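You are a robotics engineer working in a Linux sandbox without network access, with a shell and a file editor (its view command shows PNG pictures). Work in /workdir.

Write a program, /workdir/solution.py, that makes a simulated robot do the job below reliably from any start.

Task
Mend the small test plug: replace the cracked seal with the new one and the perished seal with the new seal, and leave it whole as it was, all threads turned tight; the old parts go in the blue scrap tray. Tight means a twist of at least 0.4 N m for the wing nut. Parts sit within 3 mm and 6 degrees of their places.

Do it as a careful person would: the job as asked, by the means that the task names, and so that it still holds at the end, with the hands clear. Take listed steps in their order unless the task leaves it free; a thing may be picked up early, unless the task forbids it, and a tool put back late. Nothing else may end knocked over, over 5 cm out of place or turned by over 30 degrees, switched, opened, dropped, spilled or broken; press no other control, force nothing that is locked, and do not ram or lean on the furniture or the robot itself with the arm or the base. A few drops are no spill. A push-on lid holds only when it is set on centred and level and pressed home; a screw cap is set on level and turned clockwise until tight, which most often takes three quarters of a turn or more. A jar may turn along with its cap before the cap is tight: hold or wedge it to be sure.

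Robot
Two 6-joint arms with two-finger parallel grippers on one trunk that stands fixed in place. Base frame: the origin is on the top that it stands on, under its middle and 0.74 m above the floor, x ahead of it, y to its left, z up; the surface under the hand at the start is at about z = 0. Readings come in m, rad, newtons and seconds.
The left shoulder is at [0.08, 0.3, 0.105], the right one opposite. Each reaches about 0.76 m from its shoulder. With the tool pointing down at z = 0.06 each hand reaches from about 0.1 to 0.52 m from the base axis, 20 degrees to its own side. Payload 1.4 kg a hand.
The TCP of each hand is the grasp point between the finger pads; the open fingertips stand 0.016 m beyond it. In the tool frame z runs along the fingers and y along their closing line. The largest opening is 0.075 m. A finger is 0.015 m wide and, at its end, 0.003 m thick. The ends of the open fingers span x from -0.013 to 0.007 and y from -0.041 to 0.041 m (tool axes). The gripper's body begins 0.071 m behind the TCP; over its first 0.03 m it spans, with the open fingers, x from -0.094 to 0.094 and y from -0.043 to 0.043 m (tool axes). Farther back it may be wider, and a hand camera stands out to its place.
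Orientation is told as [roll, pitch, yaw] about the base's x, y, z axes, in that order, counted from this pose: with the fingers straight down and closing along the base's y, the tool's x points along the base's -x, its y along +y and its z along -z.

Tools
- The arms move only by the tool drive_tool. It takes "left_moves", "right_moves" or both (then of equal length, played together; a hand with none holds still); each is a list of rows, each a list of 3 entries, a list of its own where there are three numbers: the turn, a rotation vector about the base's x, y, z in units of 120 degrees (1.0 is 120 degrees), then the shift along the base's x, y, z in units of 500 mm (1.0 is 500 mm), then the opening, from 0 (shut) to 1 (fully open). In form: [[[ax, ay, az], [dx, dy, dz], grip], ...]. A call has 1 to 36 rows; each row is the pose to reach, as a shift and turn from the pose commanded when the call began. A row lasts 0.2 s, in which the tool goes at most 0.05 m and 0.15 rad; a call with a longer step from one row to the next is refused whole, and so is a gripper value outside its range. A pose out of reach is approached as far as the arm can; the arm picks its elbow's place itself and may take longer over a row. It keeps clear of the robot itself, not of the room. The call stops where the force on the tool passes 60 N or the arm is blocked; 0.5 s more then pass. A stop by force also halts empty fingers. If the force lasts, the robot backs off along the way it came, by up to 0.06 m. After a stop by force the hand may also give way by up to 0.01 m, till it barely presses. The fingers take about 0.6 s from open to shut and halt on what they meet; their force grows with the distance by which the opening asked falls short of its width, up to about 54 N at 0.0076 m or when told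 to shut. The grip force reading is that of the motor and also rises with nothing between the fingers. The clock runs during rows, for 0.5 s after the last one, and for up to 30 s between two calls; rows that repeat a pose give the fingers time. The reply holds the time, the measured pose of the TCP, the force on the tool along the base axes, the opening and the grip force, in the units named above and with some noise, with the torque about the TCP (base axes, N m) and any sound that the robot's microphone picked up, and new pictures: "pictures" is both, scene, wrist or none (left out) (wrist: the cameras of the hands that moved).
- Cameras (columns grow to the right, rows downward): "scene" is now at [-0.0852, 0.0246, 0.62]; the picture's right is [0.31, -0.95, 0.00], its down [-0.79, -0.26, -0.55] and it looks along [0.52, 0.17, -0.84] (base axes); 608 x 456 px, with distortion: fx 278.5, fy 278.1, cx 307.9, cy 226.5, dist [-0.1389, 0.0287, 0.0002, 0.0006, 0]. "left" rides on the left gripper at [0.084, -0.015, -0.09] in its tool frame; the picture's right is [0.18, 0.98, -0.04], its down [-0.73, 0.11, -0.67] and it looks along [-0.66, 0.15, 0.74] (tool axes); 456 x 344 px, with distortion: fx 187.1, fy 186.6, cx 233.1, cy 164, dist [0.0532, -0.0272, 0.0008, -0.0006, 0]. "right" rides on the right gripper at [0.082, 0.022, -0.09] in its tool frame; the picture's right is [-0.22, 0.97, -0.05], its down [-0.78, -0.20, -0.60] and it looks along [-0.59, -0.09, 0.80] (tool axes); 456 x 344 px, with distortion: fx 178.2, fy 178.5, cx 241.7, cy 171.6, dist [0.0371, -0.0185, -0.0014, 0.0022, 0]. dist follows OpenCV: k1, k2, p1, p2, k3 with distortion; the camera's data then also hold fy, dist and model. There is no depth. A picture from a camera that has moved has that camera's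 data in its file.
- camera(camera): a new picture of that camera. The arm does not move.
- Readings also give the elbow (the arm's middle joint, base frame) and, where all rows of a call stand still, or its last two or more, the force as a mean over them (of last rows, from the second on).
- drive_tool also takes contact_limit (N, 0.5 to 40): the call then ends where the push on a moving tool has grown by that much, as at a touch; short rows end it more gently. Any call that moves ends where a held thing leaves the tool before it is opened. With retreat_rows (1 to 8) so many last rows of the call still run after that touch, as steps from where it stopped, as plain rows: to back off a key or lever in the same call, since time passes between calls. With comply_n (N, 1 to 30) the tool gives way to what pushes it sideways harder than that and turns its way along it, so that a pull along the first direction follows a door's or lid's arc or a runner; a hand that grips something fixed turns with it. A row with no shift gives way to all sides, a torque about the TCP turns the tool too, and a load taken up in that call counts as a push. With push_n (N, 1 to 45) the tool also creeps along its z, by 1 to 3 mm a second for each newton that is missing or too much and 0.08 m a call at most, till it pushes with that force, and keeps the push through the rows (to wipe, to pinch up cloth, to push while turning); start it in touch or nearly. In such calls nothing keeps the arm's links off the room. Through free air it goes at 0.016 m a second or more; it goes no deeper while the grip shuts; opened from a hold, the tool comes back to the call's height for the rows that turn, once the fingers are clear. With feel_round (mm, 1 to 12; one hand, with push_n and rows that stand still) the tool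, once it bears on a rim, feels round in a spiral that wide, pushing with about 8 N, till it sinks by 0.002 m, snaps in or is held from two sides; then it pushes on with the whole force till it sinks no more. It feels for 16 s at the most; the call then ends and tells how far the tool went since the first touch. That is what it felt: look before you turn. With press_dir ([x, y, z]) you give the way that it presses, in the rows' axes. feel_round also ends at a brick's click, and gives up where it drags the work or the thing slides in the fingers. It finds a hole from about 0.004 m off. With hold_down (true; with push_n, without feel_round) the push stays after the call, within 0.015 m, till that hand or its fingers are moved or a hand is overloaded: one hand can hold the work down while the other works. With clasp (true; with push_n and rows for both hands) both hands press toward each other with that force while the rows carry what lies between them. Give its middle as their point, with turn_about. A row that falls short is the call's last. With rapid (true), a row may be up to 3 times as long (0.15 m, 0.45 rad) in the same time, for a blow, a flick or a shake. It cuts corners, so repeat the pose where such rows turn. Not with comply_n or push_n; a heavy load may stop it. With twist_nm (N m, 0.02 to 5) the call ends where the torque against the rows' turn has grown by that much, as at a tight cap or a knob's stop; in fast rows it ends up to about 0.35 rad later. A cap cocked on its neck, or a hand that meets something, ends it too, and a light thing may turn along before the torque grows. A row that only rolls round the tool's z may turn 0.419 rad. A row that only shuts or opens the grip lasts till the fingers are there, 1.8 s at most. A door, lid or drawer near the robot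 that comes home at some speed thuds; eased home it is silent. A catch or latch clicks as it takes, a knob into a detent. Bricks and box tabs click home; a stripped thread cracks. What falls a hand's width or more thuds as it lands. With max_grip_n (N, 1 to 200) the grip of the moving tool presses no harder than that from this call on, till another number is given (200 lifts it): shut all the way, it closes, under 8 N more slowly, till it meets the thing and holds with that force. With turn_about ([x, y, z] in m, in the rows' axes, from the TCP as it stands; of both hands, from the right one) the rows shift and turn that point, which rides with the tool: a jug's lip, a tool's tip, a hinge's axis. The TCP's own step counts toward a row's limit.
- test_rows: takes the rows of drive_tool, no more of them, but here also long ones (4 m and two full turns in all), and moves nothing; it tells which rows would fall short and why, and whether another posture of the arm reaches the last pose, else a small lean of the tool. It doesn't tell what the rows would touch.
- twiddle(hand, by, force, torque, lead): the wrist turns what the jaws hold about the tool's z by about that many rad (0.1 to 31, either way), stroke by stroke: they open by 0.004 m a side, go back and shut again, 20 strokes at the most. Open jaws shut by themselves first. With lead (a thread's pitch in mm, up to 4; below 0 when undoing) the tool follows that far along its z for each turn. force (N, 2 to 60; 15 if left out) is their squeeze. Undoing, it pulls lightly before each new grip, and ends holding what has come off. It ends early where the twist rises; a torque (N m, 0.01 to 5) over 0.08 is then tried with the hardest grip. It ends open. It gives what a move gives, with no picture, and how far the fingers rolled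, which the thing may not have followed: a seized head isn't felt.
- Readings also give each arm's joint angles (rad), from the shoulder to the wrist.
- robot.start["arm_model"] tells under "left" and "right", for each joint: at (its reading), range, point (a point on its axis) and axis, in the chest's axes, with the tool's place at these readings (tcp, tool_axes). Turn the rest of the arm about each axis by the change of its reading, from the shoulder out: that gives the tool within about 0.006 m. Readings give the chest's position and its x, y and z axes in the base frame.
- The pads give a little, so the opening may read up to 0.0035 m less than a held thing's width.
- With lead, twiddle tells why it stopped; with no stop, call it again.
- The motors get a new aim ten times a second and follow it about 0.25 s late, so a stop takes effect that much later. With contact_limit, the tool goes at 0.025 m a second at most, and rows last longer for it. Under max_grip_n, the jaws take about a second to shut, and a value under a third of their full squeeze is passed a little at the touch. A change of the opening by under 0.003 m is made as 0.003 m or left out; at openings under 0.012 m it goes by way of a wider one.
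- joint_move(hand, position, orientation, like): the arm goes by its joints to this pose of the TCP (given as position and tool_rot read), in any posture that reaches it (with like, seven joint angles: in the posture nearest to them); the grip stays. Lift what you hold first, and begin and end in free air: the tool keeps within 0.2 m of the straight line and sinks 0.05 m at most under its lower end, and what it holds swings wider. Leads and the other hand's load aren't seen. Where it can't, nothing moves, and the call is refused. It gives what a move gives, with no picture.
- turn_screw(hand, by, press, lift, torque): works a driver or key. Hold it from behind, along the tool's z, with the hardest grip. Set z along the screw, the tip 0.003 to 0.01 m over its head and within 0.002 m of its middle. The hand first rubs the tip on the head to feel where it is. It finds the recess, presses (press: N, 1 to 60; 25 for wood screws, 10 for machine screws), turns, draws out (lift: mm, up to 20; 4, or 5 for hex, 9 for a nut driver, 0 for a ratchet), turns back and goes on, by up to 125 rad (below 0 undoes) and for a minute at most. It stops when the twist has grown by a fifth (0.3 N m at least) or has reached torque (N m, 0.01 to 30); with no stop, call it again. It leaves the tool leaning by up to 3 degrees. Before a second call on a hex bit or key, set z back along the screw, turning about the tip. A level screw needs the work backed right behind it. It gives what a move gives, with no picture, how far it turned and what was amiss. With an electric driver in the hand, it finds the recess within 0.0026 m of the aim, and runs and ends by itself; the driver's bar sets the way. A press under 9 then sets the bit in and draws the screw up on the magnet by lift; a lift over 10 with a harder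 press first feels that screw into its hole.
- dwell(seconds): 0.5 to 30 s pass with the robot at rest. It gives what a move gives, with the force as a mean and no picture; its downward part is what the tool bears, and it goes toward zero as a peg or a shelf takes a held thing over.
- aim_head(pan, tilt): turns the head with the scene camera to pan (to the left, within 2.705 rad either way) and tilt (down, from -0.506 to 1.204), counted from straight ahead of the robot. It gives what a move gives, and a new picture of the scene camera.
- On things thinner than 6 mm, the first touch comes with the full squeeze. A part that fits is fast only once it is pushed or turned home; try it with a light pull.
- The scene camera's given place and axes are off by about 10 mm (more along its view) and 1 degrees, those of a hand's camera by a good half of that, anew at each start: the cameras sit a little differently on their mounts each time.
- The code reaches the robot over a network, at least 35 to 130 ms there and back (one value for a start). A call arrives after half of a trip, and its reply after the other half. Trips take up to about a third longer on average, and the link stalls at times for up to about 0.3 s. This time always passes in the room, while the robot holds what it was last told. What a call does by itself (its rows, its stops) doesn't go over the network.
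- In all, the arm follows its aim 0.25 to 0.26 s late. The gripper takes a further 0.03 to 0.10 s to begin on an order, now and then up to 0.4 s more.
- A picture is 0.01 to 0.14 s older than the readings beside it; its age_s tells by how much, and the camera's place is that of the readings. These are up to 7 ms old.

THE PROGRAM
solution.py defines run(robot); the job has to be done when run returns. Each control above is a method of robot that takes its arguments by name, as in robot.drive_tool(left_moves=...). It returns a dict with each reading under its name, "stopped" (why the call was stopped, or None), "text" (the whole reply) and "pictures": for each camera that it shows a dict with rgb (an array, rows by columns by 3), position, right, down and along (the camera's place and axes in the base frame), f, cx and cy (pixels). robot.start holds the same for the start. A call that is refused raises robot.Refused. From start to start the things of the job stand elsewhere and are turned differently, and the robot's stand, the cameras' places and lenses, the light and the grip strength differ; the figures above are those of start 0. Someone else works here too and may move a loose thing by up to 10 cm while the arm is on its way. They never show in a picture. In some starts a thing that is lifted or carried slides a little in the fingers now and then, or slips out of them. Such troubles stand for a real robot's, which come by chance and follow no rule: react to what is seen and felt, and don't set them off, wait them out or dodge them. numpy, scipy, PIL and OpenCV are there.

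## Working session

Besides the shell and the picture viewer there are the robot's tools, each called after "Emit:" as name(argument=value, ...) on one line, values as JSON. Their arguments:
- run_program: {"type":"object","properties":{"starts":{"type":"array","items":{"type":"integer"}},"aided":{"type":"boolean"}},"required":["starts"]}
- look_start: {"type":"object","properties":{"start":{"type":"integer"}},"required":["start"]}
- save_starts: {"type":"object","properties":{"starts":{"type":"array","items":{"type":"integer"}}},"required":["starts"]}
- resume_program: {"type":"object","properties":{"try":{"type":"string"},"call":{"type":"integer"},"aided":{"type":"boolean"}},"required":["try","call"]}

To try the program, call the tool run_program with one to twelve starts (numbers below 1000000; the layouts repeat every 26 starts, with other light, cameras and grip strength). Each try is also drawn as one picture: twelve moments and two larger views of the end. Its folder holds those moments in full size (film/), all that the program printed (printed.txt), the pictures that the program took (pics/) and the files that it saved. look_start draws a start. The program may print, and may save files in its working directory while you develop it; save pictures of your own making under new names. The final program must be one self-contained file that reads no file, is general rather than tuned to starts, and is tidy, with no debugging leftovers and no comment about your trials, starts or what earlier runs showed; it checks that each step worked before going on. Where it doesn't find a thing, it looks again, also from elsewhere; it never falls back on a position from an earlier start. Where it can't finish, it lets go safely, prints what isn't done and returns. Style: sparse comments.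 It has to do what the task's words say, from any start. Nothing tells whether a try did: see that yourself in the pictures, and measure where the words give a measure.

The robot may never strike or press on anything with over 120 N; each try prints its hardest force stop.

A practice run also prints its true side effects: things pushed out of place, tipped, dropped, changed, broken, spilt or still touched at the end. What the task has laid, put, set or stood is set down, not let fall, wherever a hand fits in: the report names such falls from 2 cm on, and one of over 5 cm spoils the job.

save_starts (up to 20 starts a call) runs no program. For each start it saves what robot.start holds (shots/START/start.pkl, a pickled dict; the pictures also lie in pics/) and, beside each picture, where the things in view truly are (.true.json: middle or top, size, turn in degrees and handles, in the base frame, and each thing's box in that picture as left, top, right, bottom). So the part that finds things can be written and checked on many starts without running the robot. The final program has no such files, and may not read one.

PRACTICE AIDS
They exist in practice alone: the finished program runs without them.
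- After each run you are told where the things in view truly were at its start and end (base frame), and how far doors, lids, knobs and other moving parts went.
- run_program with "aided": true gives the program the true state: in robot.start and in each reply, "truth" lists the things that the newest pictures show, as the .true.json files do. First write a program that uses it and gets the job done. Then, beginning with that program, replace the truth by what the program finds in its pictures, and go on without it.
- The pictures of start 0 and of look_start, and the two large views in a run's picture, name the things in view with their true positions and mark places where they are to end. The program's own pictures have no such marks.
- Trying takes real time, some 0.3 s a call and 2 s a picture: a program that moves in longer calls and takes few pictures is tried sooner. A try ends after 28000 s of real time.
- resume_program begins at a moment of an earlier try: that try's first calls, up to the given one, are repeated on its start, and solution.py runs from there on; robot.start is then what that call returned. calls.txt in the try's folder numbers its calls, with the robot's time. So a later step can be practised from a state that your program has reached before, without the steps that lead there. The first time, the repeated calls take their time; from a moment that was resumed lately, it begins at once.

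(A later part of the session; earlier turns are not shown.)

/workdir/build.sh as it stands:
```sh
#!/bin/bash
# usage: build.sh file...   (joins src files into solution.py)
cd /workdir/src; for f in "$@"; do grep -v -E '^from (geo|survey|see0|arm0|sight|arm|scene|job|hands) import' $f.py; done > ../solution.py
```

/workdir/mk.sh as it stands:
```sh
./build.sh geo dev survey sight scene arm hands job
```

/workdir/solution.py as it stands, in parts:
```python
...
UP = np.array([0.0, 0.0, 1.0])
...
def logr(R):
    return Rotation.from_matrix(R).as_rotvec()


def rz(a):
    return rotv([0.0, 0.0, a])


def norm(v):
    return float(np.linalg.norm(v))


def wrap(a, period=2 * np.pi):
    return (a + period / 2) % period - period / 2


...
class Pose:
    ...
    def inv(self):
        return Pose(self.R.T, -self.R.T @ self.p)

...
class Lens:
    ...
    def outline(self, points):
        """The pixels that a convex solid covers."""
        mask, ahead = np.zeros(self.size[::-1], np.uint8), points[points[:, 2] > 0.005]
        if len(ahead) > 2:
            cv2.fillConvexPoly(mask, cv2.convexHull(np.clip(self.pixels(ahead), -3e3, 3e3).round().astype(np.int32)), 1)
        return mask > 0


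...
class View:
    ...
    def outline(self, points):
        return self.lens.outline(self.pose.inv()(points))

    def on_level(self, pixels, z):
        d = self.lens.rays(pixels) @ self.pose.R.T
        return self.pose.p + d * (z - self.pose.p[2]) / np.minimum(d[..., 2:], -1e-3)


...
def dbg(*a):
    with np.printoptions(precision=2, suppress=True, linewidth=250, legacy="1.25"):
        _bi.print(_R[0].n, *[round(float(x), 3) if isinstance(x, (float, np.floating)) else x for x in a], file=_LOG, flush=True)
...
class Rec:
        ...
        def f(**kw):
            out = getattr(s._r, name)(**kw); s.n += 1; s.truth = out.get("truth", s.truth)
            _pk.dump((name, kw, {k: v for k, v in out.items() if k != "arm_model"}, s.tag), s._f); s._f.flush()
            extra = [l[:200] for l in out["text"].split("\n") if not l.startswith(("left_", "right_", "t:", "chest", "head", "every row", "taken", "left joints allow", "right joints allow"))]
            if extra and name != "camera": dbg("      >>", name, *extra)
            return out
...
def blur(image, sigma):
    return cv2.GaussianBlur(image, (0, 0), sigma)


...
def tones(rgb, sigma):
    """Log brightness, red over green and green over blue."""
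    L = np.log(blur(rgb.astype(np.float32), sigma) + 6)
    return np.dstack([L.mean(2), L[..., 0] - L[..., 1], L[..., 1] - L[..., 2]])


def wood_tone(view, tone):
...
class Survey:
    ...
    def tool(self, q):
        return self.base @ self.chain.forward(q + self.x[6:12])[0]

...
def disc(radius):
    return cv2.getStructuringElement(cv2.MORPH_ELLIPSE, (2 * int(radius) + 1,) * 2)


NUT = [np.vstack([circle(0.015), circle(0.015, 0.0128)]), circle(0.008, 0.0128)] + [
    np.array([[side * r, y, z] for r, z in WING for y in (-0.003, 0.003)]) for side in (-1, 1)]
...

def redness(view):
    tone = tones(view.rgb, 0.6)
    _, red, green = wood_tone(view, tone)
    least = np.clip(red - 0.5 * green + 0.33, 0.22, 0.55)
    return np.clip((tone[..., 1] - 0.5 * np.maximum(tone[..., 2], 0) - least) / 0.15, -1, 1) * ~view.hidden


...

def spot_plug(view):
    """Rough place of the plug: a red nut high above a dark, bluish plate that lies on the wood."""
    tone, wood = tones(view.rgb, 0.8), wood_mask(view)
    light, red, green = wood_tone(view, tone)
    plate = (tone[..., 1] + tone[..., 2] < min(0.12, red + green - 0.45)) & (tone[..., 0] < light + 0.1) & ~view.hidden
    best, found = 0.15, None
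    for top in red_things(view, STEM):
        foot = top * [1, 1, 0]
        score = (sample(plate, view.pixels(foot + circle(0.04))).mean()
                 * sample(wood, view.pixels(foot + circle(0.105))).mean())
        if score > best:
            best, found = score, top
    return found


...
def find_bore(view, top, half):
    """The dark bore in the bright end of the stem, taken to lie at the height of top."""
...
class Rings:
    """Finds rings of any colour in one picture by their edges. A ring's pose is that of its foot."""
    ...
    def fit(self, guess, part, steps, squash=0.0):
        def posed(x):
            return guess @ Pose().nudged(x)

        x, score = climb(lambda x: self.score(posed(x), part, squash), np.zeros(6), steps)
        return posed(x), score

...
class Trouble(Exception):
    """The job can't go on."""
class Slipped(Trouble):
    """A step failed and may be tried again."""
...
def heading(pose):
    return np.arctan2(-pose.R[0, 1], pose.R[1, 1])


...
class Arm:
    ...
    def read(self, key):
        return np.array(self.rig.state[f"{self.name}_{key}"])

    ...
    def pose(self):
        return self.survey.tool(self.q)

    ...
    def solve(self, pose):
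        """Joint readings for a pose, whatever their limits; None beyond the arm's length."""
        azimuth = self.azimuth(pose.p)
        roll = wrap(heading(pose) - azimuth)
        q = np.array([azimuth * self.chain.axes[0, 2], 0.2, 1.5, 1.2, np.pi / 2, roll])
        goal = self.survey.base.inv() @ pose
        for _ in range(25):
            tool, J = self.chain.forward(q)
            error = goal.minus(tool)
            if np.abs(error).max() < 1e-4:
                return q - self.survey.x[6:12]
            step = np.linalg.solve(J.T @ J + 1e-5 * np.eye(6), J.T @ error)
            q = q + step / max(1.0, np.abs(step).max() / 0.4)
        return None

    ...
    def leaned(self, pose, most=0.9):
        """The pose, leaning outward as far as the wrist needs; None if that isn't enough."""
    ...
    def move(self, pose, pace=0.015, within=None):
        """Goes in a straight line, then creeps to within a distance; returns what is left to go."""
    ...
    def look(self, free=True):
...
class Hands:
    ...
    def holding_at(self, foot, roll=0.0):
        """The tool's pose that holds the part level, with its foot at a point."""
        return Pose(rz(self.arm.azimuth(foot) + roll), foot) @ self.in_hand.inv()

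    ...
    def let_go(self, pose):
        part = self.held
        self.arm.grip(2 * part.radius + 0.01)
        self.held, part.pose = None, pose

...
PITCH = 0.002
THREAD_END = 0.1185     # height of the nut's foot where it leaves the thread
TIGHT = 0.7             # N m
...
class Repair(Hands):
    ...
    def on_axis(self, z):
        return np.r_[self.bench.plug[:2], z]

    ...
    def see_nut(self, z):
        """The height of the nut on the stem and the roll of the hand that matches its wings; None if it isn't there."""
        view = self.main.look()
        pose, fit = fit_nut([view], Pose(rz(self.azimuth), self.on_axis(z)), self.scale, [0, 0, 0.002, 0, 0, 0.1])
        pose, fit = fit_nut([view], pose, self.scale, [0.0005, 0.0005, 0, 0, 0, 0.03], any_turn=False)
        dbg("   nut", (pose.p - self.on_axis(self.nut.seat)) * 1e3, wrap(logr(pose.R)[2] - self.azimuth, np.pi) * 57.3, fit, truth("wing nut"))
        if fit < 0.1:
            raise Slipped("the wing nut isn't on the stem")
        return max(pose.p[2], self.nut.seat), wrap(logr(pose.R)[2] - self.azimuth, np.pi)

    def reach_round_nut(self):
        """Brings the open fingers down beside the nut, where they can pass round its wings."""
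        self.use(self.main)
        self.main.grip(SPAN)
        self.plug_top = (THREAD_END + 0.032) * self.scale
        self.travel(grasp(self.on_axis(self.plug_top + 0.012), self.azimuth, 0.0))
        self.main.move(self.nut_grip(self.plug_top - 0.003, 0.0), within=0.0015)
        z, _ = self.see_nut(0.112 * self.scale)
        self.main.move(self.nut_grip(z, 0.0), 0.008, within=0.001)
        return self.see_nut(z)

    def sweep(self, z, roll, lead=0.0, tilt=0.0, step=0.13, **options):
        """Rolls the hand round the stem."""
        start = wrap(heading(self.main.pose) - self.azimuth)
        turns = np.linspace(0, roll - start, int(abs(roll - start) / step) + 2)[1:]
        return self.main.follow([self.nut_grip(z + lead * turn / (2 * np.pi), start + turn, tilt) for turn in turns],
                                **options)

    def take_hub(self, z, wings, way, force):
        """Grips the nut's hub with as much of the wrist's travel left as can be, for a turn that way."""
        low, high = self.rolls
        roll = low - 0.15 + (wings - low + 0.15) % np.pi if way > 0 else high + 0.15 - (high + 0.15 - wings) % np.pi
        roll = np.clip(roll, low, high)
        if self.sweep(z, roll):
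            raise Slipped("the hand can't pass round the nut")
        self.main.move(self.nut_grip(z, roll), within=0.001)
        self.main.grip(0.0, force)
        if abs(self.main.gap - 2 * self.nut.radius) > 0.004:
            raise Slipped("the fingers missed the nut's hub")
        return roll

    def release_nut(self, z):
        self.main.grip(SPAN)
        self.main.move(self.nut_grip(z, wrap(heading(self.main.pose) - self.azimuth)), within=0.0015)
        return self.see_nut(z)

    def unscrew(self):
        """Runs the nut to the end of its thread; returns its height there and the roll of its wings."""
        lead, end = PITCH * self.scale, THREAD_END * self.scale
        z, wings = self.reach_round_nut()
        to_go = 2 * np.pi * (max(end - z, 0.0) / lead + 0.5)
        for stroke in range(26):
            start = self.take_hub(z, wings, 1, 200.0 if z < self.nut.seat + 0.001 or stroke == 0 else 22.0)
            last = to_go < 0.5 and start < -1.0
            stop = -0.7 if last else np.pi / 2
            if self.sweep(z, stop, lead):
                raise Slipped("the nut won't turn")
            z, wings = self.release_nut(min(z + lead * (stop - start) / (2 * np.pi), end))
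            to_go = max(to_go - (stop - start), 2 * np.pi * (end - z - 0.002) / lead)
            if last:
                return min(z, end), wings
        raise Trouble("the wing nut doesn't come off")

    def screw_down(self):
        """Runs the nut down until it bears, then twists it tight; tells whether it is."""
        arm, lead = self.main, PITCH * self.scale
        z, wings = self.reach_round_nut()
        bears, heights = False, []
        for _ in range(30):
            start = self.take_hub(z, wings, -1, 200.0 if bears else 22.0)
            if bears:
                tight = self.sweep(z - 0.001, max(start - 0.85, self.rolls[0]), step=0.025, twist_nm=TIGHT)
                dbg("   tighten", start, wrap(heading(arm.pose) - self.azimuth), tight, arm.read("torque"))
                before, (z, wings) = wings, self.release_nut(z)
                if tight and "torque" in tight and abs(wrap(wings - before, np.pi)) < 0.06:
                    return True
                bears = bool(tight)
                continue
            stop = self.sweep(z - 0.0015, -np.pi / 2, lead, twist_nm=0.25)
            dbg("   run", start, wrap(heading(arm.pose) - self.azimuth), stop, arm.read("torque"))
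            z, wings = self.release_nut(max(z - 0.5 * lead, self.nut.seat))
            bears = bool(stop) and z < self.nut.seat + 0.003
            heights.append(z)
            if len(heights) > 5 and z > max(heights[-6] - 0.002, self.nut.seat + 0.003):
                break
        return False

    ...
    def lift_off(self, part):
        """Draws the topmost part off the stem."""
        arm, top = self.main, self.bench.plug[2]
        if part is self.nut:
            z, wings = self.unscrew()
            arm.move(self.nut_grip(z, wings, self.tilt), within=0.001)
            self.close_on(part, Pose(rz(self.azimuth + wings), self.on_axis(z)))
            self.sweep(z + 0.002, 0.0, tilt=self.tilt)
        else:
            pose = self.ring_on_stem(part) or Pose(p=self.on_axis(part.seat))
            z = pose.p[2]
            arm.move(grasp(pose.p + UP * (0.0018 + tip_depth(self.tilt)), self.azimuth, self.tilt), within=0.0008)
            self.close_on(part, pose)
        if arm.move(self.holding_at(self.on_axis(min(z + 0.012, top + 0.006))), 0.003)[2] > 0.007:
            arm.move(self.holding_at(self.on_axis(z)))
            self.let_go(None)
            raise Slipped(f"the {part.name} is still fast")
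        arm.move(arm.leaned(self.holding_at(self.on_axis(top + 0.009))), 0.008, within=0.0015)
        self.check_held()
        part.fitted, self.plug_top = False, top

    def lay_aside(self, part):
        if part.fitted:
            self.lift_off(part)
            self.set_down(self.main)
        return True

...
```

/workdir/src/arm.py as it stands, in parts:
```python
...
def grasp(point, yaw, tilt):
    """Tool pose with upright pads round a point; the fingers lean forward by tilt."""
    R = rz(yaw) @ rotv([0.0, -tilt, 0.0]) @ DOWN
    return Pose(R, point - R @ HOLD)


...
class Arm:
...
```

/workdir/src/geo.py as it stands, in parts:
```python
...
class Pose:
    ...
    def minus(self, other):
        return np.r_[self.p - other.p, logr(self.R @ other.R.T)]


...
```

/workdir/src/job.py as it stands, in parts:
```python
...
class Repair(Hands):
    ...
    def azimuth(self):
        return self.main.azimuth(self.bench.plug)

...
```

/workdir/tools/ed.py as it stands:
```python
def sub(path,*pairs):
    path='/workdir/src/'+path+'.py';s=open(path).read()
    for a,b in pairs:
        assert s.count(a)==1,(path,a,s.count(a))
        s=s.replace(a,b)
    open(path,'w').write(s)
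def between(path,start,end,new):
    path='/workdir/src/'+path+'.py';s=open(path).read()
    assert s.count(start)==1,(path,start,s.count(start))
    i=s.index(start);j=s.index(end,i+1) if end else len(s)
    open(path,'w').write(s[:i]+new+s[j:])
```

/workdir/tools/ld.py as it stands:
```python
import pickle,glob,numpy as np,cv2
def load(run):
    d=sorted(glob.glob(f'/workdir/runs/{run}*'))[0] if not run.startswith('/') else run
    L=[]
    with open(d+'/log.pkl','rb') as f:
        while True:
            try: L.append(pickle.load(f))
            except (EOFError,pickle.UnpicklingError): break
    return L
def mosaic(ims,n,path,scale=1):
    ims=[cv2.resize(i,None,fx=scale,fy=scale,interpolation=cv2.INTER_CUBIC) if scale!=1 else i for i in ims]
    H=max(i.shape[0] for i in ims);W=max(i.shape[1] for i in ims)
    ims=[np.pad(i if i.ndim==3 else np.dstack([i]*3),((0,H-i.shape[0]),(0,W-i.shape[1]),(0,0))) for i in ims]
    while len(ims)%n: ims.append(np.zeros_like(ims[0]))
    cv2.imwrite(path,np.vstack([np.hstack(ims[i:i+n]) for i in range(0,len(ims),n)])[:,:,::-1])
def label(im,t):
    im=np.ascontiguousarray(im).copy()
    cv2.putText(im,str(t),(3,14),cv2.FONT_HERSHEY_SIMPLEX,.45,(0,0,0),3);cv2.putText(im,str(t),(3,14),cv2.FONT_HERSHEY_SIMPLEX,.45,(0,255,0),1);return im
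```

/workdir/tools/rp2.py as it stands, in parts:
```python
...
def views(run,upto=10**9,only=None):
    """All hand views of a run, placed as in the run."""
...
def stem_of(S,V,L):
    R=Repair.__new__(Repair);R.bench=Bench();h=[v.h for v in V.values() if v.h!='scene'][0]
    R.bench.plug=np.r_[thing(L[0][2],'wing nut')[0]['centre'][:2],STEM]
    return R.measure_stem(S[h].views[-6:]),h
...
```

```bash
cd /workdir && python - <<'EOF'
import sys;sys.path.insert(0,'tools')
from ed import *
sub('arm',('''        roll = wrap(heading(pose) - azimuth)
''','''        roll = wrap(azimuth - heading(pose)) * (self.chain.axes[5] @ self.chain.tool.R[:, 2])
'''))
between('sight','def redness(view):','def spot_plug','''def red_mask(view):
    tone = tones(view.rgb, 0.6)
    _, red, green = wood_tone(view, tone)
    least = np.clip(red - 0.5 * green + 0.33, 0.22, 0.55)
    return (tone[..., 1] - 0.5 * np.maximum(tone[..., 2], 0) > least) & ~view.hidden


def redness(view):
    """From -1 to 1, with its zero on the edge of a red thing whether that stands before wood or steel."""
    _, red, green = np.exp(wood_tone(view, tones(view.rgb, 0.6)))
    R, G, B = blur(view.rgb.astype(np.float32), 0.5).transpose(2, 0, 1)
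    k = np.clip((red - 1) / max(1 - 1 / green, 0.1), 0, 1)
    excess = R - G - k * (G - B) - G * max(red - 1 - k * (1 - 1 / green), 0)
    level = cv2.dilate(excess * red_mask(view), disc(2))
    full = np.maximum(level, 0.4 * cv2.dilate(level, disc(12)) + 1)
    return np.where(level > 0, np.clip(4 * excess / full - 1.6, -1, 1), -1) * ~view.hidden


def red_things(view, z):
    """Places at height z of red patches about as large as the nut."""
    mask = cv2.morphologyEx(red_mask(view).astype(np.uint8), cv2.MORPH_CLOSE, disc(3))
    _, _, stats, middles = cv2.connectedComponentsWithStats(mask)
    places = view.on_level(middles, z)
    areas = stats[:, 4] * (view.pose.inv()(places)[:, 2] / view.lens.f[0]) ** 2
    return [place for place, area in zip(places[1:], areas[1:]) if 1e-4 < area < 4e-3 and norm(place) < 0.8]


''')
sub('job',("THREAD_END = 0.1185     # height of the nut's foot where it leaves the thread","THREAD_END = 0.1175     # height of the nut's foot where it leaves the thread"),
('''        return max(pose.p[2], self.nut.seat), wrap(logr(pose.R)[2] - self.azimuth, np.pi)
''','''        z = np.clip(z, pose.p[2], pose.p[2] + 0.003)
        return np.clip(z, self.nut.seat, THREAD_END * self.scale), wrap(logr(pose.R)[2] - self.azimuth, np.pi)
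'''),
('''"""The height of the nut on the stem and the roll of the hand that matches its wings; None if it isn't there."""''',
 '''"""Corrects the reckoned height of the nut; also gives the roll of the hand that matches its wings."""'''),
("        z, _ = self.see_nut(0.112 * self.scale)\n","        z, _ = self.see_nut(self.nut.seat)\n"),
("Pose(rz(self.azimuth), self.on_axis(z)), self.scale, [0, 0, 0.002, 0, 0, 0.1])","Pose(rz(self.azimuth), self.on_axis(z)), self.scale, [0, 0, 0.003, 0, 0, 0.1])"),
("roll = low - 0.15 + (wings - low + 0.15) % np.pi if way > 0 else high + 0.15 - (high + 0.15 - wings) % np.pi","roll = low - 0.2 + (wings - low + 0.2) % np.pi if way > 0 else high + 0.2 - (high + 0.2 - wings) % np.pi"))
between('job','    def unscrew(self):','    def screw_down','''    def unscrew(self):
        """Runs the nut to the end of its thread; returns its height there and the roll of its wings."""
        lead, end = PITCH * self.scale, THREAD_END * self.scale
        z, wings = self.reach_round_nut()
        to_go = 2 * np.pi * ((end - z) / lead + 1.0)
        for stroke in range(30):
            start = self.take_hub(z, wings, 1, 200.0 if z < self.nut.seat + 0.001 or stroke == 0 else 22.0)
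            last = to_go < 0.5 and start < -1.0
            stop = -0.7 if last else np.pi / 2
            if self.sweep(z, stop, lead):
                raise Slipped("the nut won't turn")
            z, wings = self.release_nut(min(z + lead * (stop - start) / (2 * np.pi), end))
            to_go = max(to_go - (stop - start), 2 * np.pi * (end - z - 0.004) / lead)
            if last:
                return z, wings
        raise Trouble("the wing nut doesn't come off")

''')
between('job','        if arm.move(self.holding_at(self.on_axis(min(z + 0.012','        arm.move(arm.leaned(self.holding_at(self.on_axis(top + 0.009','''        lifted = self.on_axis(min(z + 0.011, top + 0.008))
        if arm.move(self.holding_at(lifted), 0.003)[2] > 0.007 or self.plug_follows(part, z):
            arm.move(self.holding_at(self.on_axis(z - 0.002)), 0.003)
            self.let_go(None)
            raise Slipped(f"the {part.name} is still fast")
''')
sub('job',('''    def lay_aside(self, part):''','''    def plug_follows(self, part, z):
        """Whether the whole plug rises out of its socket with a part that was gripped at height z."""
        view = self.main.look(free=False)
        lift = (view.tool @ self.in_hand).p[2] - z
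        if part is not self.nut:
            stayed, risen = (find_bore(view, self.bench.plug + UP * rise, 0.002)[1] for rise in (0.0, lift))
        else:
            plate, nut = self.parts[3], view.tool @ self.in_hand
            rings = Rings(view, np.any([view.outline(nut(solid * self.scale * 1.15)) for solid in NUT], 0))
            stayed, risen = (rings.fit(Pose(p=self.on_axis(plate.seat + rise)), plate, [0.0002] * 2 + [0] * 4)[1]
                             for rise in (0.0, lift))
        dbg("   follows", part.name, lift * 1e3, stayed, risen)
        return risen > stayed + 0.08

    def lay_aside(self, part):'''))
EOF
bash mk.sh && python -c "import ast;ast.parse(open('solution.py').read())"
```

```text
(no output)
```

Emit:
run_program(starts=[1,2,4], aided=true)

```text
start 1: the program ran to its end; ended at 742 s after 1110 calls; force stops 0; side effects: none; picture: runs/012_start1/film.png
truly, at the start (base frame, m): new seal middle [0.213, 0.065, 0.007]; yellow spacer middle [0.351, -0.013, 0.082], turned -85.0 degrees; new seal middle [0.264, -0.287, 0.007]; pressure plate middle [0.351, -0.013, 0.106], turned -85.0 degrees; wing nut middle [0.351, -0.013, 0.128], turned -85.0 degrees; cracked seal middle [0.351, -0.013, 0.07]; perished seal middle [0.351, -0.013, 0.094]; blue scrap tray inside top [0.286, 0.266, 0.004], turned -42.0 degrees; blue scrap tray middle [0.286, 0.266, 0.016], turned -42.0 degrees; test plug body middle [0.351, -0.013, 0.081], turned -85.0 degrees; leaflet middle [0.602, 0.013, 0.13], turned -104.0 degrees
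truly, at the end (base frame, m): new seal middle [0.213, 0.065, 0.007]; yellow spacer middle [0.35, -0.012, 0.083], turned -74.0 degrees; new seal middle [0.264, -0.287, 0.007]; pressure plate middle [0.3, -0.141, 0.005], turned -50.0 degrees; wing nut middle [0.43, -0.024, 0.017], turned 75.0 degrees; cracked seal middle [0.35, -0.012, 0.07]; perished seal middle [0.216, -0.027, 0.007]; blue scrap tray inside top [0.286, 0.266, 0.004], turned -42.0 degrees; blue scrap tray middle [0.286, 0.266, 0.016], turned -42.0 degrees; test plug body middle [0.351, -0.013, 0.081], turned -86.0 degrees
Stopped: the perished seal won't go where it belongs. Not done: scrap the perished seal, lay aside the yellow spacer, scrap the cracked seal, put on the lower new seal, put on the yellow spacer, put on the upper new seal, put on the pressure plate, put on the wing nut, tighten the wing nut.

start 2: the program ran to its end; ended at 1032 s after 728 calls; force stops 0; side effects: none; picture: runs/012_start2/film.png
truly, at the start (base frame, m): new seal middle [0.265, 0.261, 0.003]; yellow spacer middle [0.383, 0.119, 0.07], turned -131.0 degrees; new seal middle [0.142, 0.155, 0.003]; pressure plate middle [0.383, 0.119, 0.092], turned -131.0 degrees; wing nut middle [0.383, 0.119, 0.112], turned -131.0 degrees; cracked seal middle [0.383, 0.119, 0.06]; perished seal middle [0.383, 0.119, 0.081]; blue scrap tray inside top [0.617, 0.311, 0.001], turned -125.0 degrees; test plug body middle [0.383, 0.119, 0.07], turned -131.0 degrees; blue scrap tray middle [0.617, 0.311, 0.013], turned -125.0 degrees; leaflet middle [0.554, -0.038, 0.121], turned -127.0 degrees
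truly, at the end (base frame, m): new seal middle [0.383, 0.119, 0.06]; yellow spacer middle [0.383, 0.119, 0.07], turned -79.0 degrees; new seal middle [0.383, 0.119, 0.081]; pressure plate middle [0.383, 0.119, 0.092], turned -94.0 degrees; wing nut middle [0.383, 0.119, 0.112], turned -129.0 degrees; cracked seal middle [0.629, 0.351, 0.007]; perished seal middle [0.584, 0.298, 0.007]; blue scrap tray inside top [0.614, 0.312, 0.001], turned -124.0 degrees; test plug body middle [0.383, 0.119, 0.07], turned -133.0 degrees; blue scrap tray middle [0.614, 0.312, 0.013], turned -124.0 degrees; leaflet middle [0.554, -0.038, 0.121], turned -127.0 degrees
The plug is mended and tight, and the old seals are in the scrap tray.

start 4: the program ran to its end; ended at 901 s after 1399 calls; force stops 0; side effects: none; picture: runs/012_start4/film.png
truly, at the start (base frame, m): new seal middle [0.463, 0.063, -0.004]; yellow spacer middle [0.385, 0.042, 0.063], turned -96.0 degrees; new seal middle [0.176, -0.215, -0.004]; pressure plate middle [0.385, 0.042, 0.085], turned -96.0 degrees; wing nut middle [0.385, 0.042, 0.104], turned -96.0 degrees; cracked seal middle [0.385, 0.042, 0.053]; perished seal middle [0.385, 0.042, 0.074]; blue scrap tray inside top [0.361, 0.349, -0.006], turned -99.0 degrees; blue scrap tray middle [0.361, 0.349, 0.006], turned -99.0 degrees; test plug body middle [0.385, 0.042, 0.063], turned -96.0 degrees; leaflet middle [0.663, -0.017, 0.134], turned -96.0 degrees
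truly, at the end (base frame, m): new seal middle [0.463, 0.063, -0.004]; yellow spacer middle [0.258, 0.096, -0.005], turned -52.0 degrees; new seal middle [0.172, 0.048, -0.004]; pressure plate middle [0.413, 0.175, -0.005], turned -17.0 degrees; wing nut middle [0.257, -0.003, 0.005], turned 124.0 degrees; cracked seal middle [0.368, 0.389, 0.0]; perished seal middle [0.348, 0.324, 0.0]; blue scrap tray inside top [0.361, 0.349, -0.006], turned -99.0 degrees; blue scrap tray middle [0.361, 0.349, 0.006], turned -99.0 degrees; test plug body middle [0.385, 0.042, 0.063], turned -95.0 degrees
Stopped: the lower new seal won't go where it belongs. Not done: put on the lower new seal, put on the yellow spacer, put on the upper new seal, put on the pressure plate, put on the wing nut, tighten the wing nut.
```

```bash
cd /workdir && cat > tools/tr.sh <<'EOF'
#!/bin/bash
# usage: tr.sh run [from] [to] [exclude-regex]
awk -v a=${2:-0} -v b=${3:-99999} '$1>=a && $1<=b' /workdir/runs/$1/trace.txt | grep -v -E "${4:-   sight|   nut|   held|   bore|   run|   closed|   over|   down}" | sed 's/; the commanded pose is now the measured one//; s/  */ /g' | cut -c1-${W:-170} | awk '{k=$2 $3 $4; if(k==l){n++; if(n<2)print} else {if(n>=2)print "   (+" n-1 ")"; n=0; print}; l=k}'
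EOF
chmod +x tools/tr.sh; tools/tr.sh 012_start1 0 420; tools/tr.sh 012_start4 280 620; grep -h -E "follows| tray|tighten" runs/012_start2/trace.txt | cut -c1-170
```

```text
34 survey right [ 0.3 -0.18 0. ] [-4.03 3.83 -3.84 0.12 -0.23 0.22 0. 0.43 0.3 -0.66 -0.13 -1.47 -0.79 -0.13 -0.87] [0, 252, 375, 318, 287, 352, 271, 427, 460] 2
34 stem (array([ 0.35, -0.01, 0.13]), 5.665892794685356) [350.12 -13.47 112.19] 0.851
34 stock right 1.058 0.2 [-2.0500000000000003, 2.1] [282.87 272.14 0. ]
34 STEP lay_aside wing nut
197 SLIPPED the wing nut isn't on the stem [([0.43, -0.024, 0.017], 75.0, 0)]
212 STEP lay_aside pressure plate
216 on stem pressure plate [0.6 0.41 0.53 0.37] 0 new seal [0.45 0.52]
225 follows pressure plate 11.484 1.179 -0.031
229 spot [ 304. -140. 0.] 0.27
233 SLID 1.509
242 STEP scrap perished seal
246 on stem perished seal [0.6 0.42 0.5 0.36] 0 old seal [-0.6 -1.12]
249 >> drive_tool stopped in row 2 (right hand): the held thing left the tool
254 follows perished seal 10.19 1.236 0.152
257 SLID 1.851
257 spot [216. -28. 0.] 0.271
269 >> test_rows left hand would fall short: row 1, 2 (row 1: the arm would meet the other arm; short by 0.138 m and 0.576 rad; no clear posture reaches the last pose fro
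270 >> test_rows left hand would fall short: row 1, 2 (row 1: the arm would meet the other arm; short by 0.138 m and 0.576 rad; no clear posture reaches the last pose fro
   (+66)
337 pick perished seal right [215.25 -29.75 0. ] 0.0 0.0 -0.0
349 >> drive_tool stopped in row 3 (right hand): the held thing left the tool
349 SLIPPED stopped in row 3 (right hand): the held thing left the tool [([0.214, -0.029, 0.025], None, None)]
351 spot [220. -48. 0.] 0.27
362 >> test_rows left hand would fall short: row 1, 2 (row 1: the arm would meet the other arm; short by 0.123 m and 0.506 rad; no clear posture reaches the last pose fro
363 >> test_rows left hand would fall short: row 1, 2 (row 1: the arm would meet the other arm; short by 0.123 m and 0.506 rad; no clear posture reaches the last pose fro
282 on stem perished seal [0.56 0.38 0.45 0.32] 0 spacer [-1.35 0.9 ]
288 >> drive_tool stopped in row 1 (left hand): the held thing left the tool
293 follows perished seal 9.909 0.859 0.26
299 in tray [357.1 348.46 0. ] [155.5 114.25] [] [([0.361, 0.349, 0.006], -99.0, 0)]
300 tray [32. 0. 4.5] 0.5 0.05
312 in tray [356.03 348.55 0. ] [153.25 111.25] [] [([0.361, 0.349, 0.006], -99.0, 0)]
313 tray [32. 0. 4.5] 0.5 0.11
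322 in tray [349.28 349.46 0. ] [152.87 97.37] [] [([0.361, 0.349, 0.006], -99.0, 0)]
323 tray [-24. 0. 4.5] 0.5 0.306
335 in tray [357.06 350.93 0. ] [154. 106.] [array([345.06, 324.68, 4.5 ])] [([0.361, 0.349, 0.006], -99.0, 0)]
335 STEP lay_aside yellow spacer
339 on stem yellow spacer [0.56 0.38 0.51 0.42] 0 plate [0. 0.23]
347 follows yellow spacer 12.558 0.878 0.191
352 spot [256. 96. 0.] 0.27
356 SLID 1.356
364 STEP scrap cracked seal
368 on stem cracked seal [0.54 0.39 0.42 0.37] 0 old seal [-0.07 1.5 ]
374 >> drive_tool stopped in row 2 (left hand): the held thing left the tool
379 follows cracked seal 10.094 0.718 0.354
382 SLID 1.663
385 in tray [357.01 350.48 0. ] [155.12 107.5 ] [array([344.76, 324.73, 4.5 ]), array([379.51, 399.48, 4.5 ]), array([386.26, 364.48, 4.5 ])] [([0.361, 0.349, 0.006], -99
386 tray [40. 0. 4.5] -1.5 0.372
391 SLID 1.213
398 in tray [357.38 350.16 0. ] [155.12 109.75] [array([344.88, 324.66, 4.5 ]), array([364.88, 388.66, 4.5 ])] [([0.361, 0.349, 0.006], -99.0, 0)]
398 STEP put_on lower new seal
400 pick lower new seal right [ 188.5 -205. 0. ] 0.036 0.0 -0.0
428 survey right [ 0.31 -0.2 0. ] [-0.93 -0.78 -0.5 0.34 0.35 0.52 0. 0.24 0.2 0.52 0.34 0.6 7.67 -0.22 -0.84] [0, 212, 349, 509, 389, 538, 835, 477, 596] 2
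433 >> test_rows left hand would fall short: row 2 (row 2: the arm would meet the other arm; short by 0.201 m and 0.227 rad; no clear posture reaches the last pose from h
434 >> test_rows left hand would fall short: row 2 (row 2: the arm would meet the other arm; short by 0.203 m and 0.384 rad; no clear posture reaches the last pose from h
   (+12)
447 >> test_rows right hand would fall short: row 2 (row 2: the arm would meet the robot's body; short by 0.027 m and 0.0 rad; no clear posture reaches the last pose from
448 >> test_rows right hand would fall short: row 2 (row 2: the arm would meet the robot's body; short by 0.024 m and 0.052 rad; no clear posture reaches the last pose fr
449 pick lower new seal right [ 172.25 -216.25 0. ] 0.06 0.0 -0.4
464 spot [176. 52. 0.] 0.409
476 >> test_rows left hand would fall short: row 1, 2 (row 1: the arm would meet the other arm; short by 0.209 m and 0.855 rad; no clear posture reaches the last pose fro
477 >> test_rows left hand would fall short: row 1, 2 (row 1: the arm would meet the other arm; short by 0.211 m and 0.873 rad; no clear posture reaches the last pose fro
   (+72)
550 pick lower new seal right [176. 49.5 0. ] 0.06 0.0 0.4
565 spot [176. 52. 0.] 0.409
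576 >> test_rows left hand would fall short: row 1, 2 (row 1: the arm would meet the other arm; short by 0.21 m and 0.873 rad; no clear posture reaches the last pose from
577 >> test_rows left hand would fall short: row 1, 2 (row 1: the arm would meet the other arm; short by 0.211 m and 0.873 rad; no clear posture reaches the last pose fro
216    follows wing nut 13.638 0.516 0.347
247    follows pressure plate 7.898 0.81 0.249
275    follows perished seal 11.665 0.739 -0.068
281    in tray [610.54 314.86   0.  ] [158.88 110.5 ] [] [([0.617, 0.311, 0.013], -125.0, 0)]
282    tray [-32.   16.    4.5] 0.0 0.246
297    in tray [608.78 311.67   0.  ] [158.5 110.5] [array([577.03, 299.17,   4.5 ])] [([0.617, 0.312, 0.013], -125.0, 0)]
330    follows yellow spacer 12.475 0.765 0.056
362    follows cracked seal 12.293 0.884 0.098
370    in tray [609.36 311.34   0.  ] [157.75 110.5 ] [array([576.86, 299.09,   4.5 ])] [([0.617, 0.312, 0.013], -125.0, 0)]
371    tray [40.  16.   4.5] -1.5 1.123
386    in tray [608.24 313.74   0.  ] [159.25 110.12] [array([576.49, 299.99,   4.5 ]), array([621.74, 352.99,   4.5 ])] [([0.614, 0.312, 0.013], -124.0, 0)]
555 STEP tighten wing nut
708    tighten 1.474 0.969 stopped in row 26 (left hand): the torque grew by the amount asked; the commanded pose is now the measured one [-0.05 -0.11  0.08]
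719    tighten 1.404 0.971 stopped in row 22 (left hand): the torque grew by the amount asked; the commanded pose is now the measured one [ 0.   -0.07  0.07]
```

```bash
cd /workdir && tools/tr.sh 012_start1 150 212 xxx; cat >> tools/ld.py <<'EOF'
def story(L,a,b,names,h):
    for n in range(a,min(b,len(L))):
        name,kw,o,_=L[n]
        if name in('test_rows',): continue
        T=[(t['centre'],t.get('yaw'),t.get('tilt')) for nm in names for t in o.get('truth',[]) if t['name']==nm]
        print(n,name[:5],len(kw.get(h+'_moves',[])),*([o[h+'_position'],o[h+'_tool_rot'],o[h+'_finger_gap'],o[h+'_finger_force'],o[h+'_ft_force']] if h+'_position' in o else []),*T,(o.get('stopped') or '')[:60])
EOF
cat > /tmp/b.py <<'EOF'
import sys;sys.path.insert(0,'/workdir/tools')
from ld import *
L=load('012_start1');story(L,178,198,['wing nut'],'right')
ims=[label(L[n][2]['pictures']['right']['rgb'],n) for n in range(165,198) if L[n][0]=='camera']
L=load('012_start4');ims+=[label(L[n][2]['pictures']['left']['rgb'],n) for n in range(297,325) if L[n][0]=='camera']
mosaic(ims,4,'/workdir/view/a.png')
EOF
python /tmp/b.py
```

```text
156 nut [ 0.42 0.03 10.26] -88.206 0.901 [([0.35, -0.013, 0.139], -43.0, 0)]
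167 nut [ 0.33 -0.19 11.87] -88.815 0.916 [([0.35, -0.013, 0.14], 136.0, 0)]
176 nut [ 0.42 -0.19 13.11] -88.242 0.902 [([0.35, -0.013, 0.141], -43.0, 0)]
186 nut [ 0.3 0.23 13.71] -88.528 0.907 [([0.35, -0.013, 0.142], 137.0, 0)]
197 nut [ -1.64 3.79 -48.91] 70.694 -0.952 [([0.43, -0.024, 0.017], 75.0, 0)]
197 SLIPPED the wing nut isn't on the stem [([0.43, -0.024, 0.017], 75.0, 0)]
205 nut [ -0.21 0.35 -43.5 ] -13.609 -0.946 [([0.43, -0.024, 0.017], 75.0, 0)]
209 sight wing nut [ 563.96 -123.21 0. ] 0.507 nut 0.073 0.315
209 sight wing nut [664.37 -26.03 0. ] 0.785 nut 0.0 0.45
   (+3)
212 STEP lay_aside pressure plate
178 drive 1 [0.3522, -0.015, 0.1449] [0.04, 0.012, -0.789] 0.0751 0.1 [1.1, 0.9, 0.7] ([0.35, -0.013, 0.141], -43.0, 0) 
179 drive 2 [0.352, -0.0158, 0.1466] [0.044, 0.012, -0.791] 0.0313 17.7 [0.3, -0.4, -0.1] ([0.35, -0.013, 0.141], -43.0, 0) 
180 drive 24 [0.3487, -0.0164, 0.1479] [-0.032, -0.024, 2.307] 0.0311 18.0 [-1.7, -1.9, 0.2] ([0.349, -0.013, 0.143], 137.0, 1) 
181 drive 2 [0.3493, -0.0162, 0.1469] [-0.033, -0.024, 2.307] 0.0748 0.0 [0.9, 1.3, 0.7] ([0.35, -0.013, 0.142], 137.0, 0) 
182 drive 1 [0.3506, -0.0182, 0.1479] [-0.031, -0.019, 2.298] 0.0748 0.1 [-2.7, -3.4, -2.6] ([0.35, -0.013, 0.142], 137.0, 0) 
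183 drive 1 [0.3521, -0.017, 0.1453] [-0.038, -0.009, 2.3] 0.0748 0.1 [-1.6, -1.9, -1.2] ([0.35, -0.013, 0.142], 137.0, 0) 
184 drive 1 [0.35, -0.0156, 0.1452] [-0.036, -0.009, 2.304] 0.0748 0.0 [1.0, 0.8, 0.9] ([0.35, -0.013, 0.142], 137.0, 0) 
185 drive 1 [0.3494, -0.0166, 0.1443] [-0.037, -0.005, 2.308] 0.0748 0.0 [2.0, 1.5, 0.7] ([0.35, -0.013, 0.142], 137.0, 0) 
186 camer 0 ([0.35, -0.013, 0.142], 137.0, 0) 
187 drive 24 [0.3499, -0.0134, 0.1438] [0.033, 0.012, -0.785] 0.0748 0.1 [3.2, 2.3, 1.7] ([0.35, -0.013, 0.142], 137.0, 0) 
188 drive 1 [0.3494, -0.0132, 0.1436] [0.033, 0.014, -0.784] 0.0748 0.1 [0.5, 0.4, -0.6] ([0.35, -0.013, 0.142], 137.0, 0) 
189 drive 1 [0.3523, -0.0154, 0.1452] [0.039, 0.016, -0.792] 0.0748 0.1 [-1.0, -0.7, 0.9] ([0.35, -0.013, 0.142], 137.0, 0) 
190 drive 2 [0.3522, -0.0157, 0.1473] [0.04, 0.01, -0.794] 0.0313 17.7 [0.0, -0.7, 0.1] ([0.35, -0.013, 0.142], 137.0, 0) 
191 drive 24 [0.3502, -0.0148, 0.1513] [-0.052, -0.027, 2.311] 0.0308 17.7 [0.4, 3.1, 3.2] ([0.35, -0.011, 0.146], -44.0, 8) 
192 drive 2 [0.3495, -0.0162, 0.1486] [-0.044, -0.023, 2.314] 0.0751 0.0 [-0.4, 0.4, 0.0] ([0.425, -0.029, 0.021], 78.0, 19) 
193 drive 1 [0.3495, -0.0162, 0.1486] [-0.044, -0.023, 2.314] 0.0751 0.0 [-1.6, 0.8, 0.3] ([0.43, -0.024, 0.017], 75.0, 0) 
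194 drive 1 [0.3506, -0.0184, 0.1449] [-0.036, -0.01, 2.313] 0.0751 0.0 [0.4, -0.1, 0.5] ([0.43, -0.024, 0.017], 75.0, 0) 
195 drive 1 [0.3505, -0.0166, 0.1466] [-0.042, -0.011, 2.316] 0.0751 0.2 [-1.6, -1.4, -0.3] ([0.43, -0.024, 0.017], 75.0, 0) 
196 drive 1 [0.3507, -0.0167, 0.1467] [-0.042, -0.011, 2.314] 0.0751 0.1 [-0.9, -1.1, -0.3] ([0.43, -0.024, 0.017], 75.0, 0) 
197 camer 0 ([0.43, -0.024, 0.017], 75.0, 0) 
```

View /workdir/view/a.png

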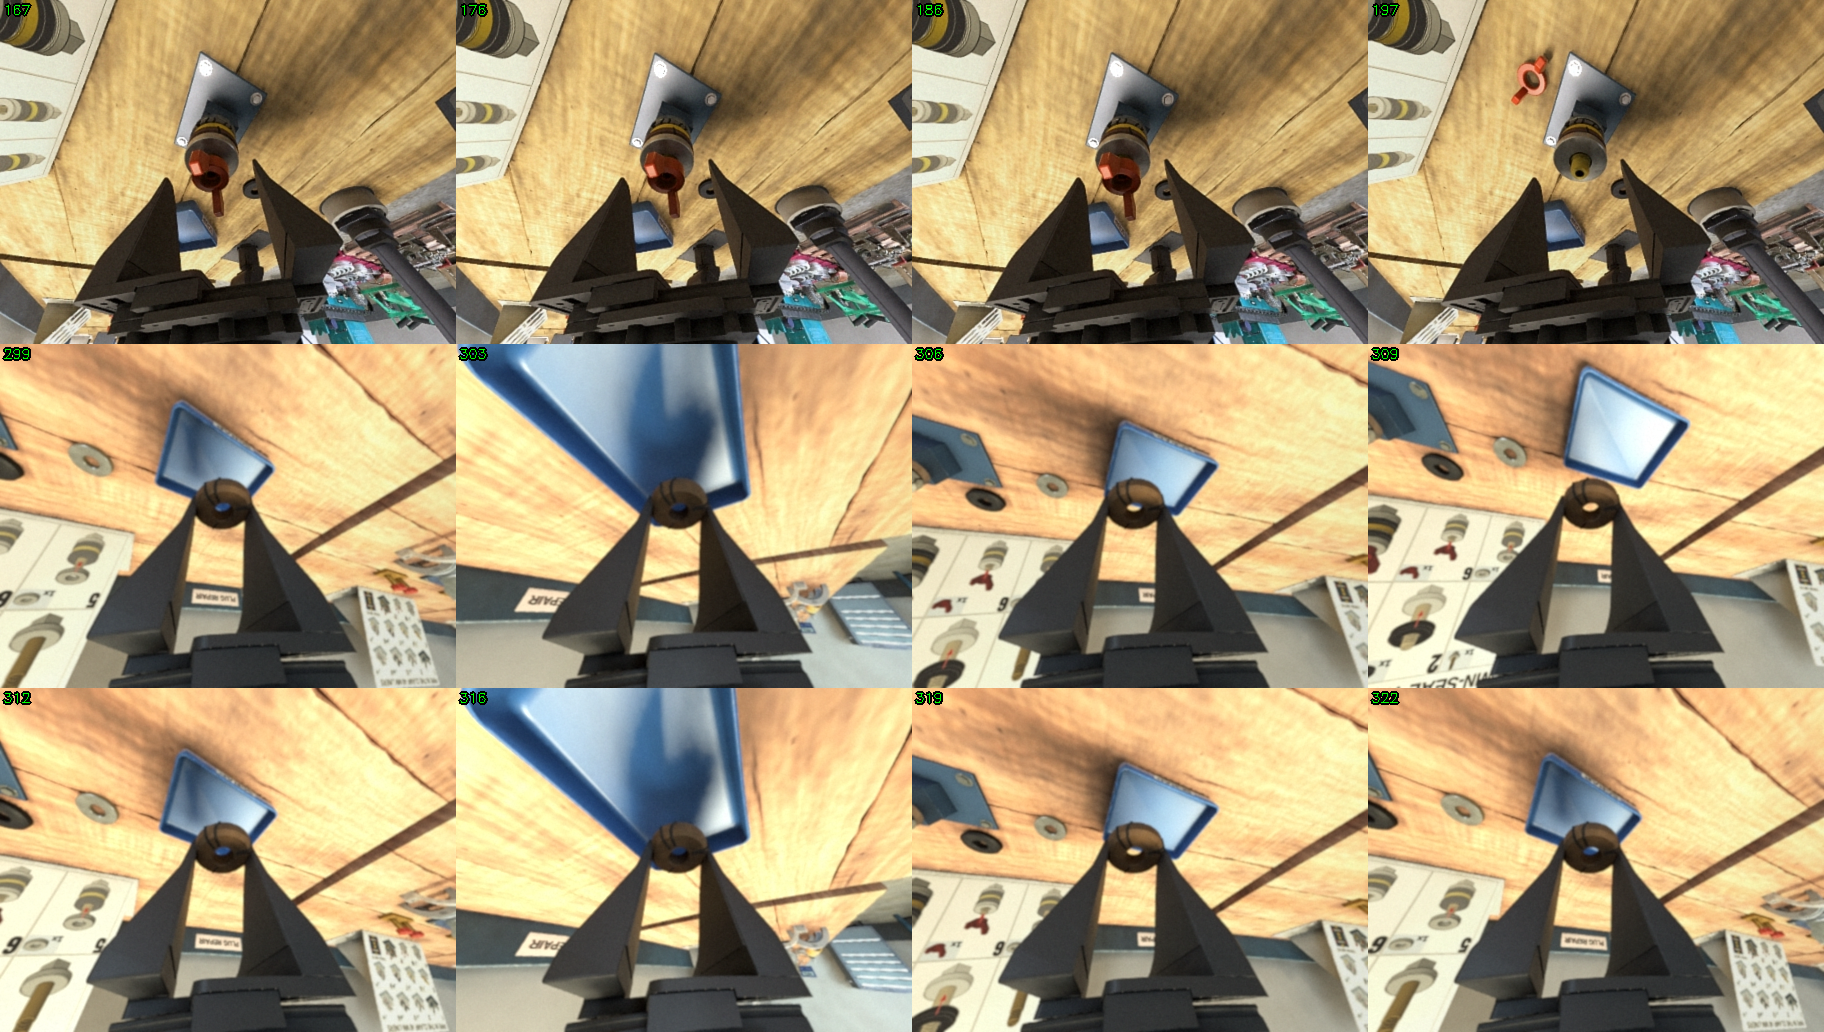

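```bash
cd /workdir && cat > /tmp/b.py <<'EOF'
import sys;sys.path.insert(0,'/workdir/tools')
from rp2 import *
for run in ('011_start1','011_start4'):
    L,S,V=views(run,34);top,h=stem_of(S,V,L)
    A=Arm.__new__(Arm);A.chain=S[h].chain;A.survey=S[h];az=A.azimuth(top)
    for tilt in (0,.12,.2,.3,.4):
        out=[]
        for roll in np.arange(-2,2.1,.4):
            P=grasp(top+UP*.003,az+roll,tilt);Q=A.leaned(P,.5)
            out.append(norm(Q.minus(P)[3:]) if Q else np.nan)
        print(tilt,np.array(out))
EOF
python /tmp/b.py
```

```text
stem (array([ 0.35, -0.01,  0.13]), 5.731829235216834) [349.8  -13.94 112.5 ] 0.8386904122119733
0 [0.02 0.05 0.08 0.12 0.16 0.15 0.16 0.11 0.07 0.05 0.02]
0.12 [0.07 0.05 0.03 0.02 0.02 0.01 0.02 0.02 0.04 0.06 0.07]
0.2 [0.11 0.06 0.01 0.   0.   0.   0.   0.   0.01 0.06 0.11]
0.3 [ nan 0.07 0.   0.   0.   0.   0.   0.   0.   0.07 0.16]
0.4 [ nan 0.08 0.   0.   0.   0.   0.   0.   0.   0.09  nan]
stem (array([0.38, 0.04, 0.12]), 5.75762810062772) [380.41  42.98  97.19] 0.5291198322888407
0 [0.   0.   0.01 0.04 0.06 0.07 0.06 0.04 0.01 0.   0.  ]
0.12 [0. 0. 0. 0. 0. 0. 0. 0. 0. 0. 0.]
0.2 [0.04 0.   0.   0.   0.   0.   0.   0.   0.   0.    nan]
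0.3 [0.09 0.   0.   0.   0.   0.   0.   0.   0.   0.    nan]
0.4 [ nan 0.01 0.   0.   0.   0.   0.   0.   0.   0.01  nan]
```

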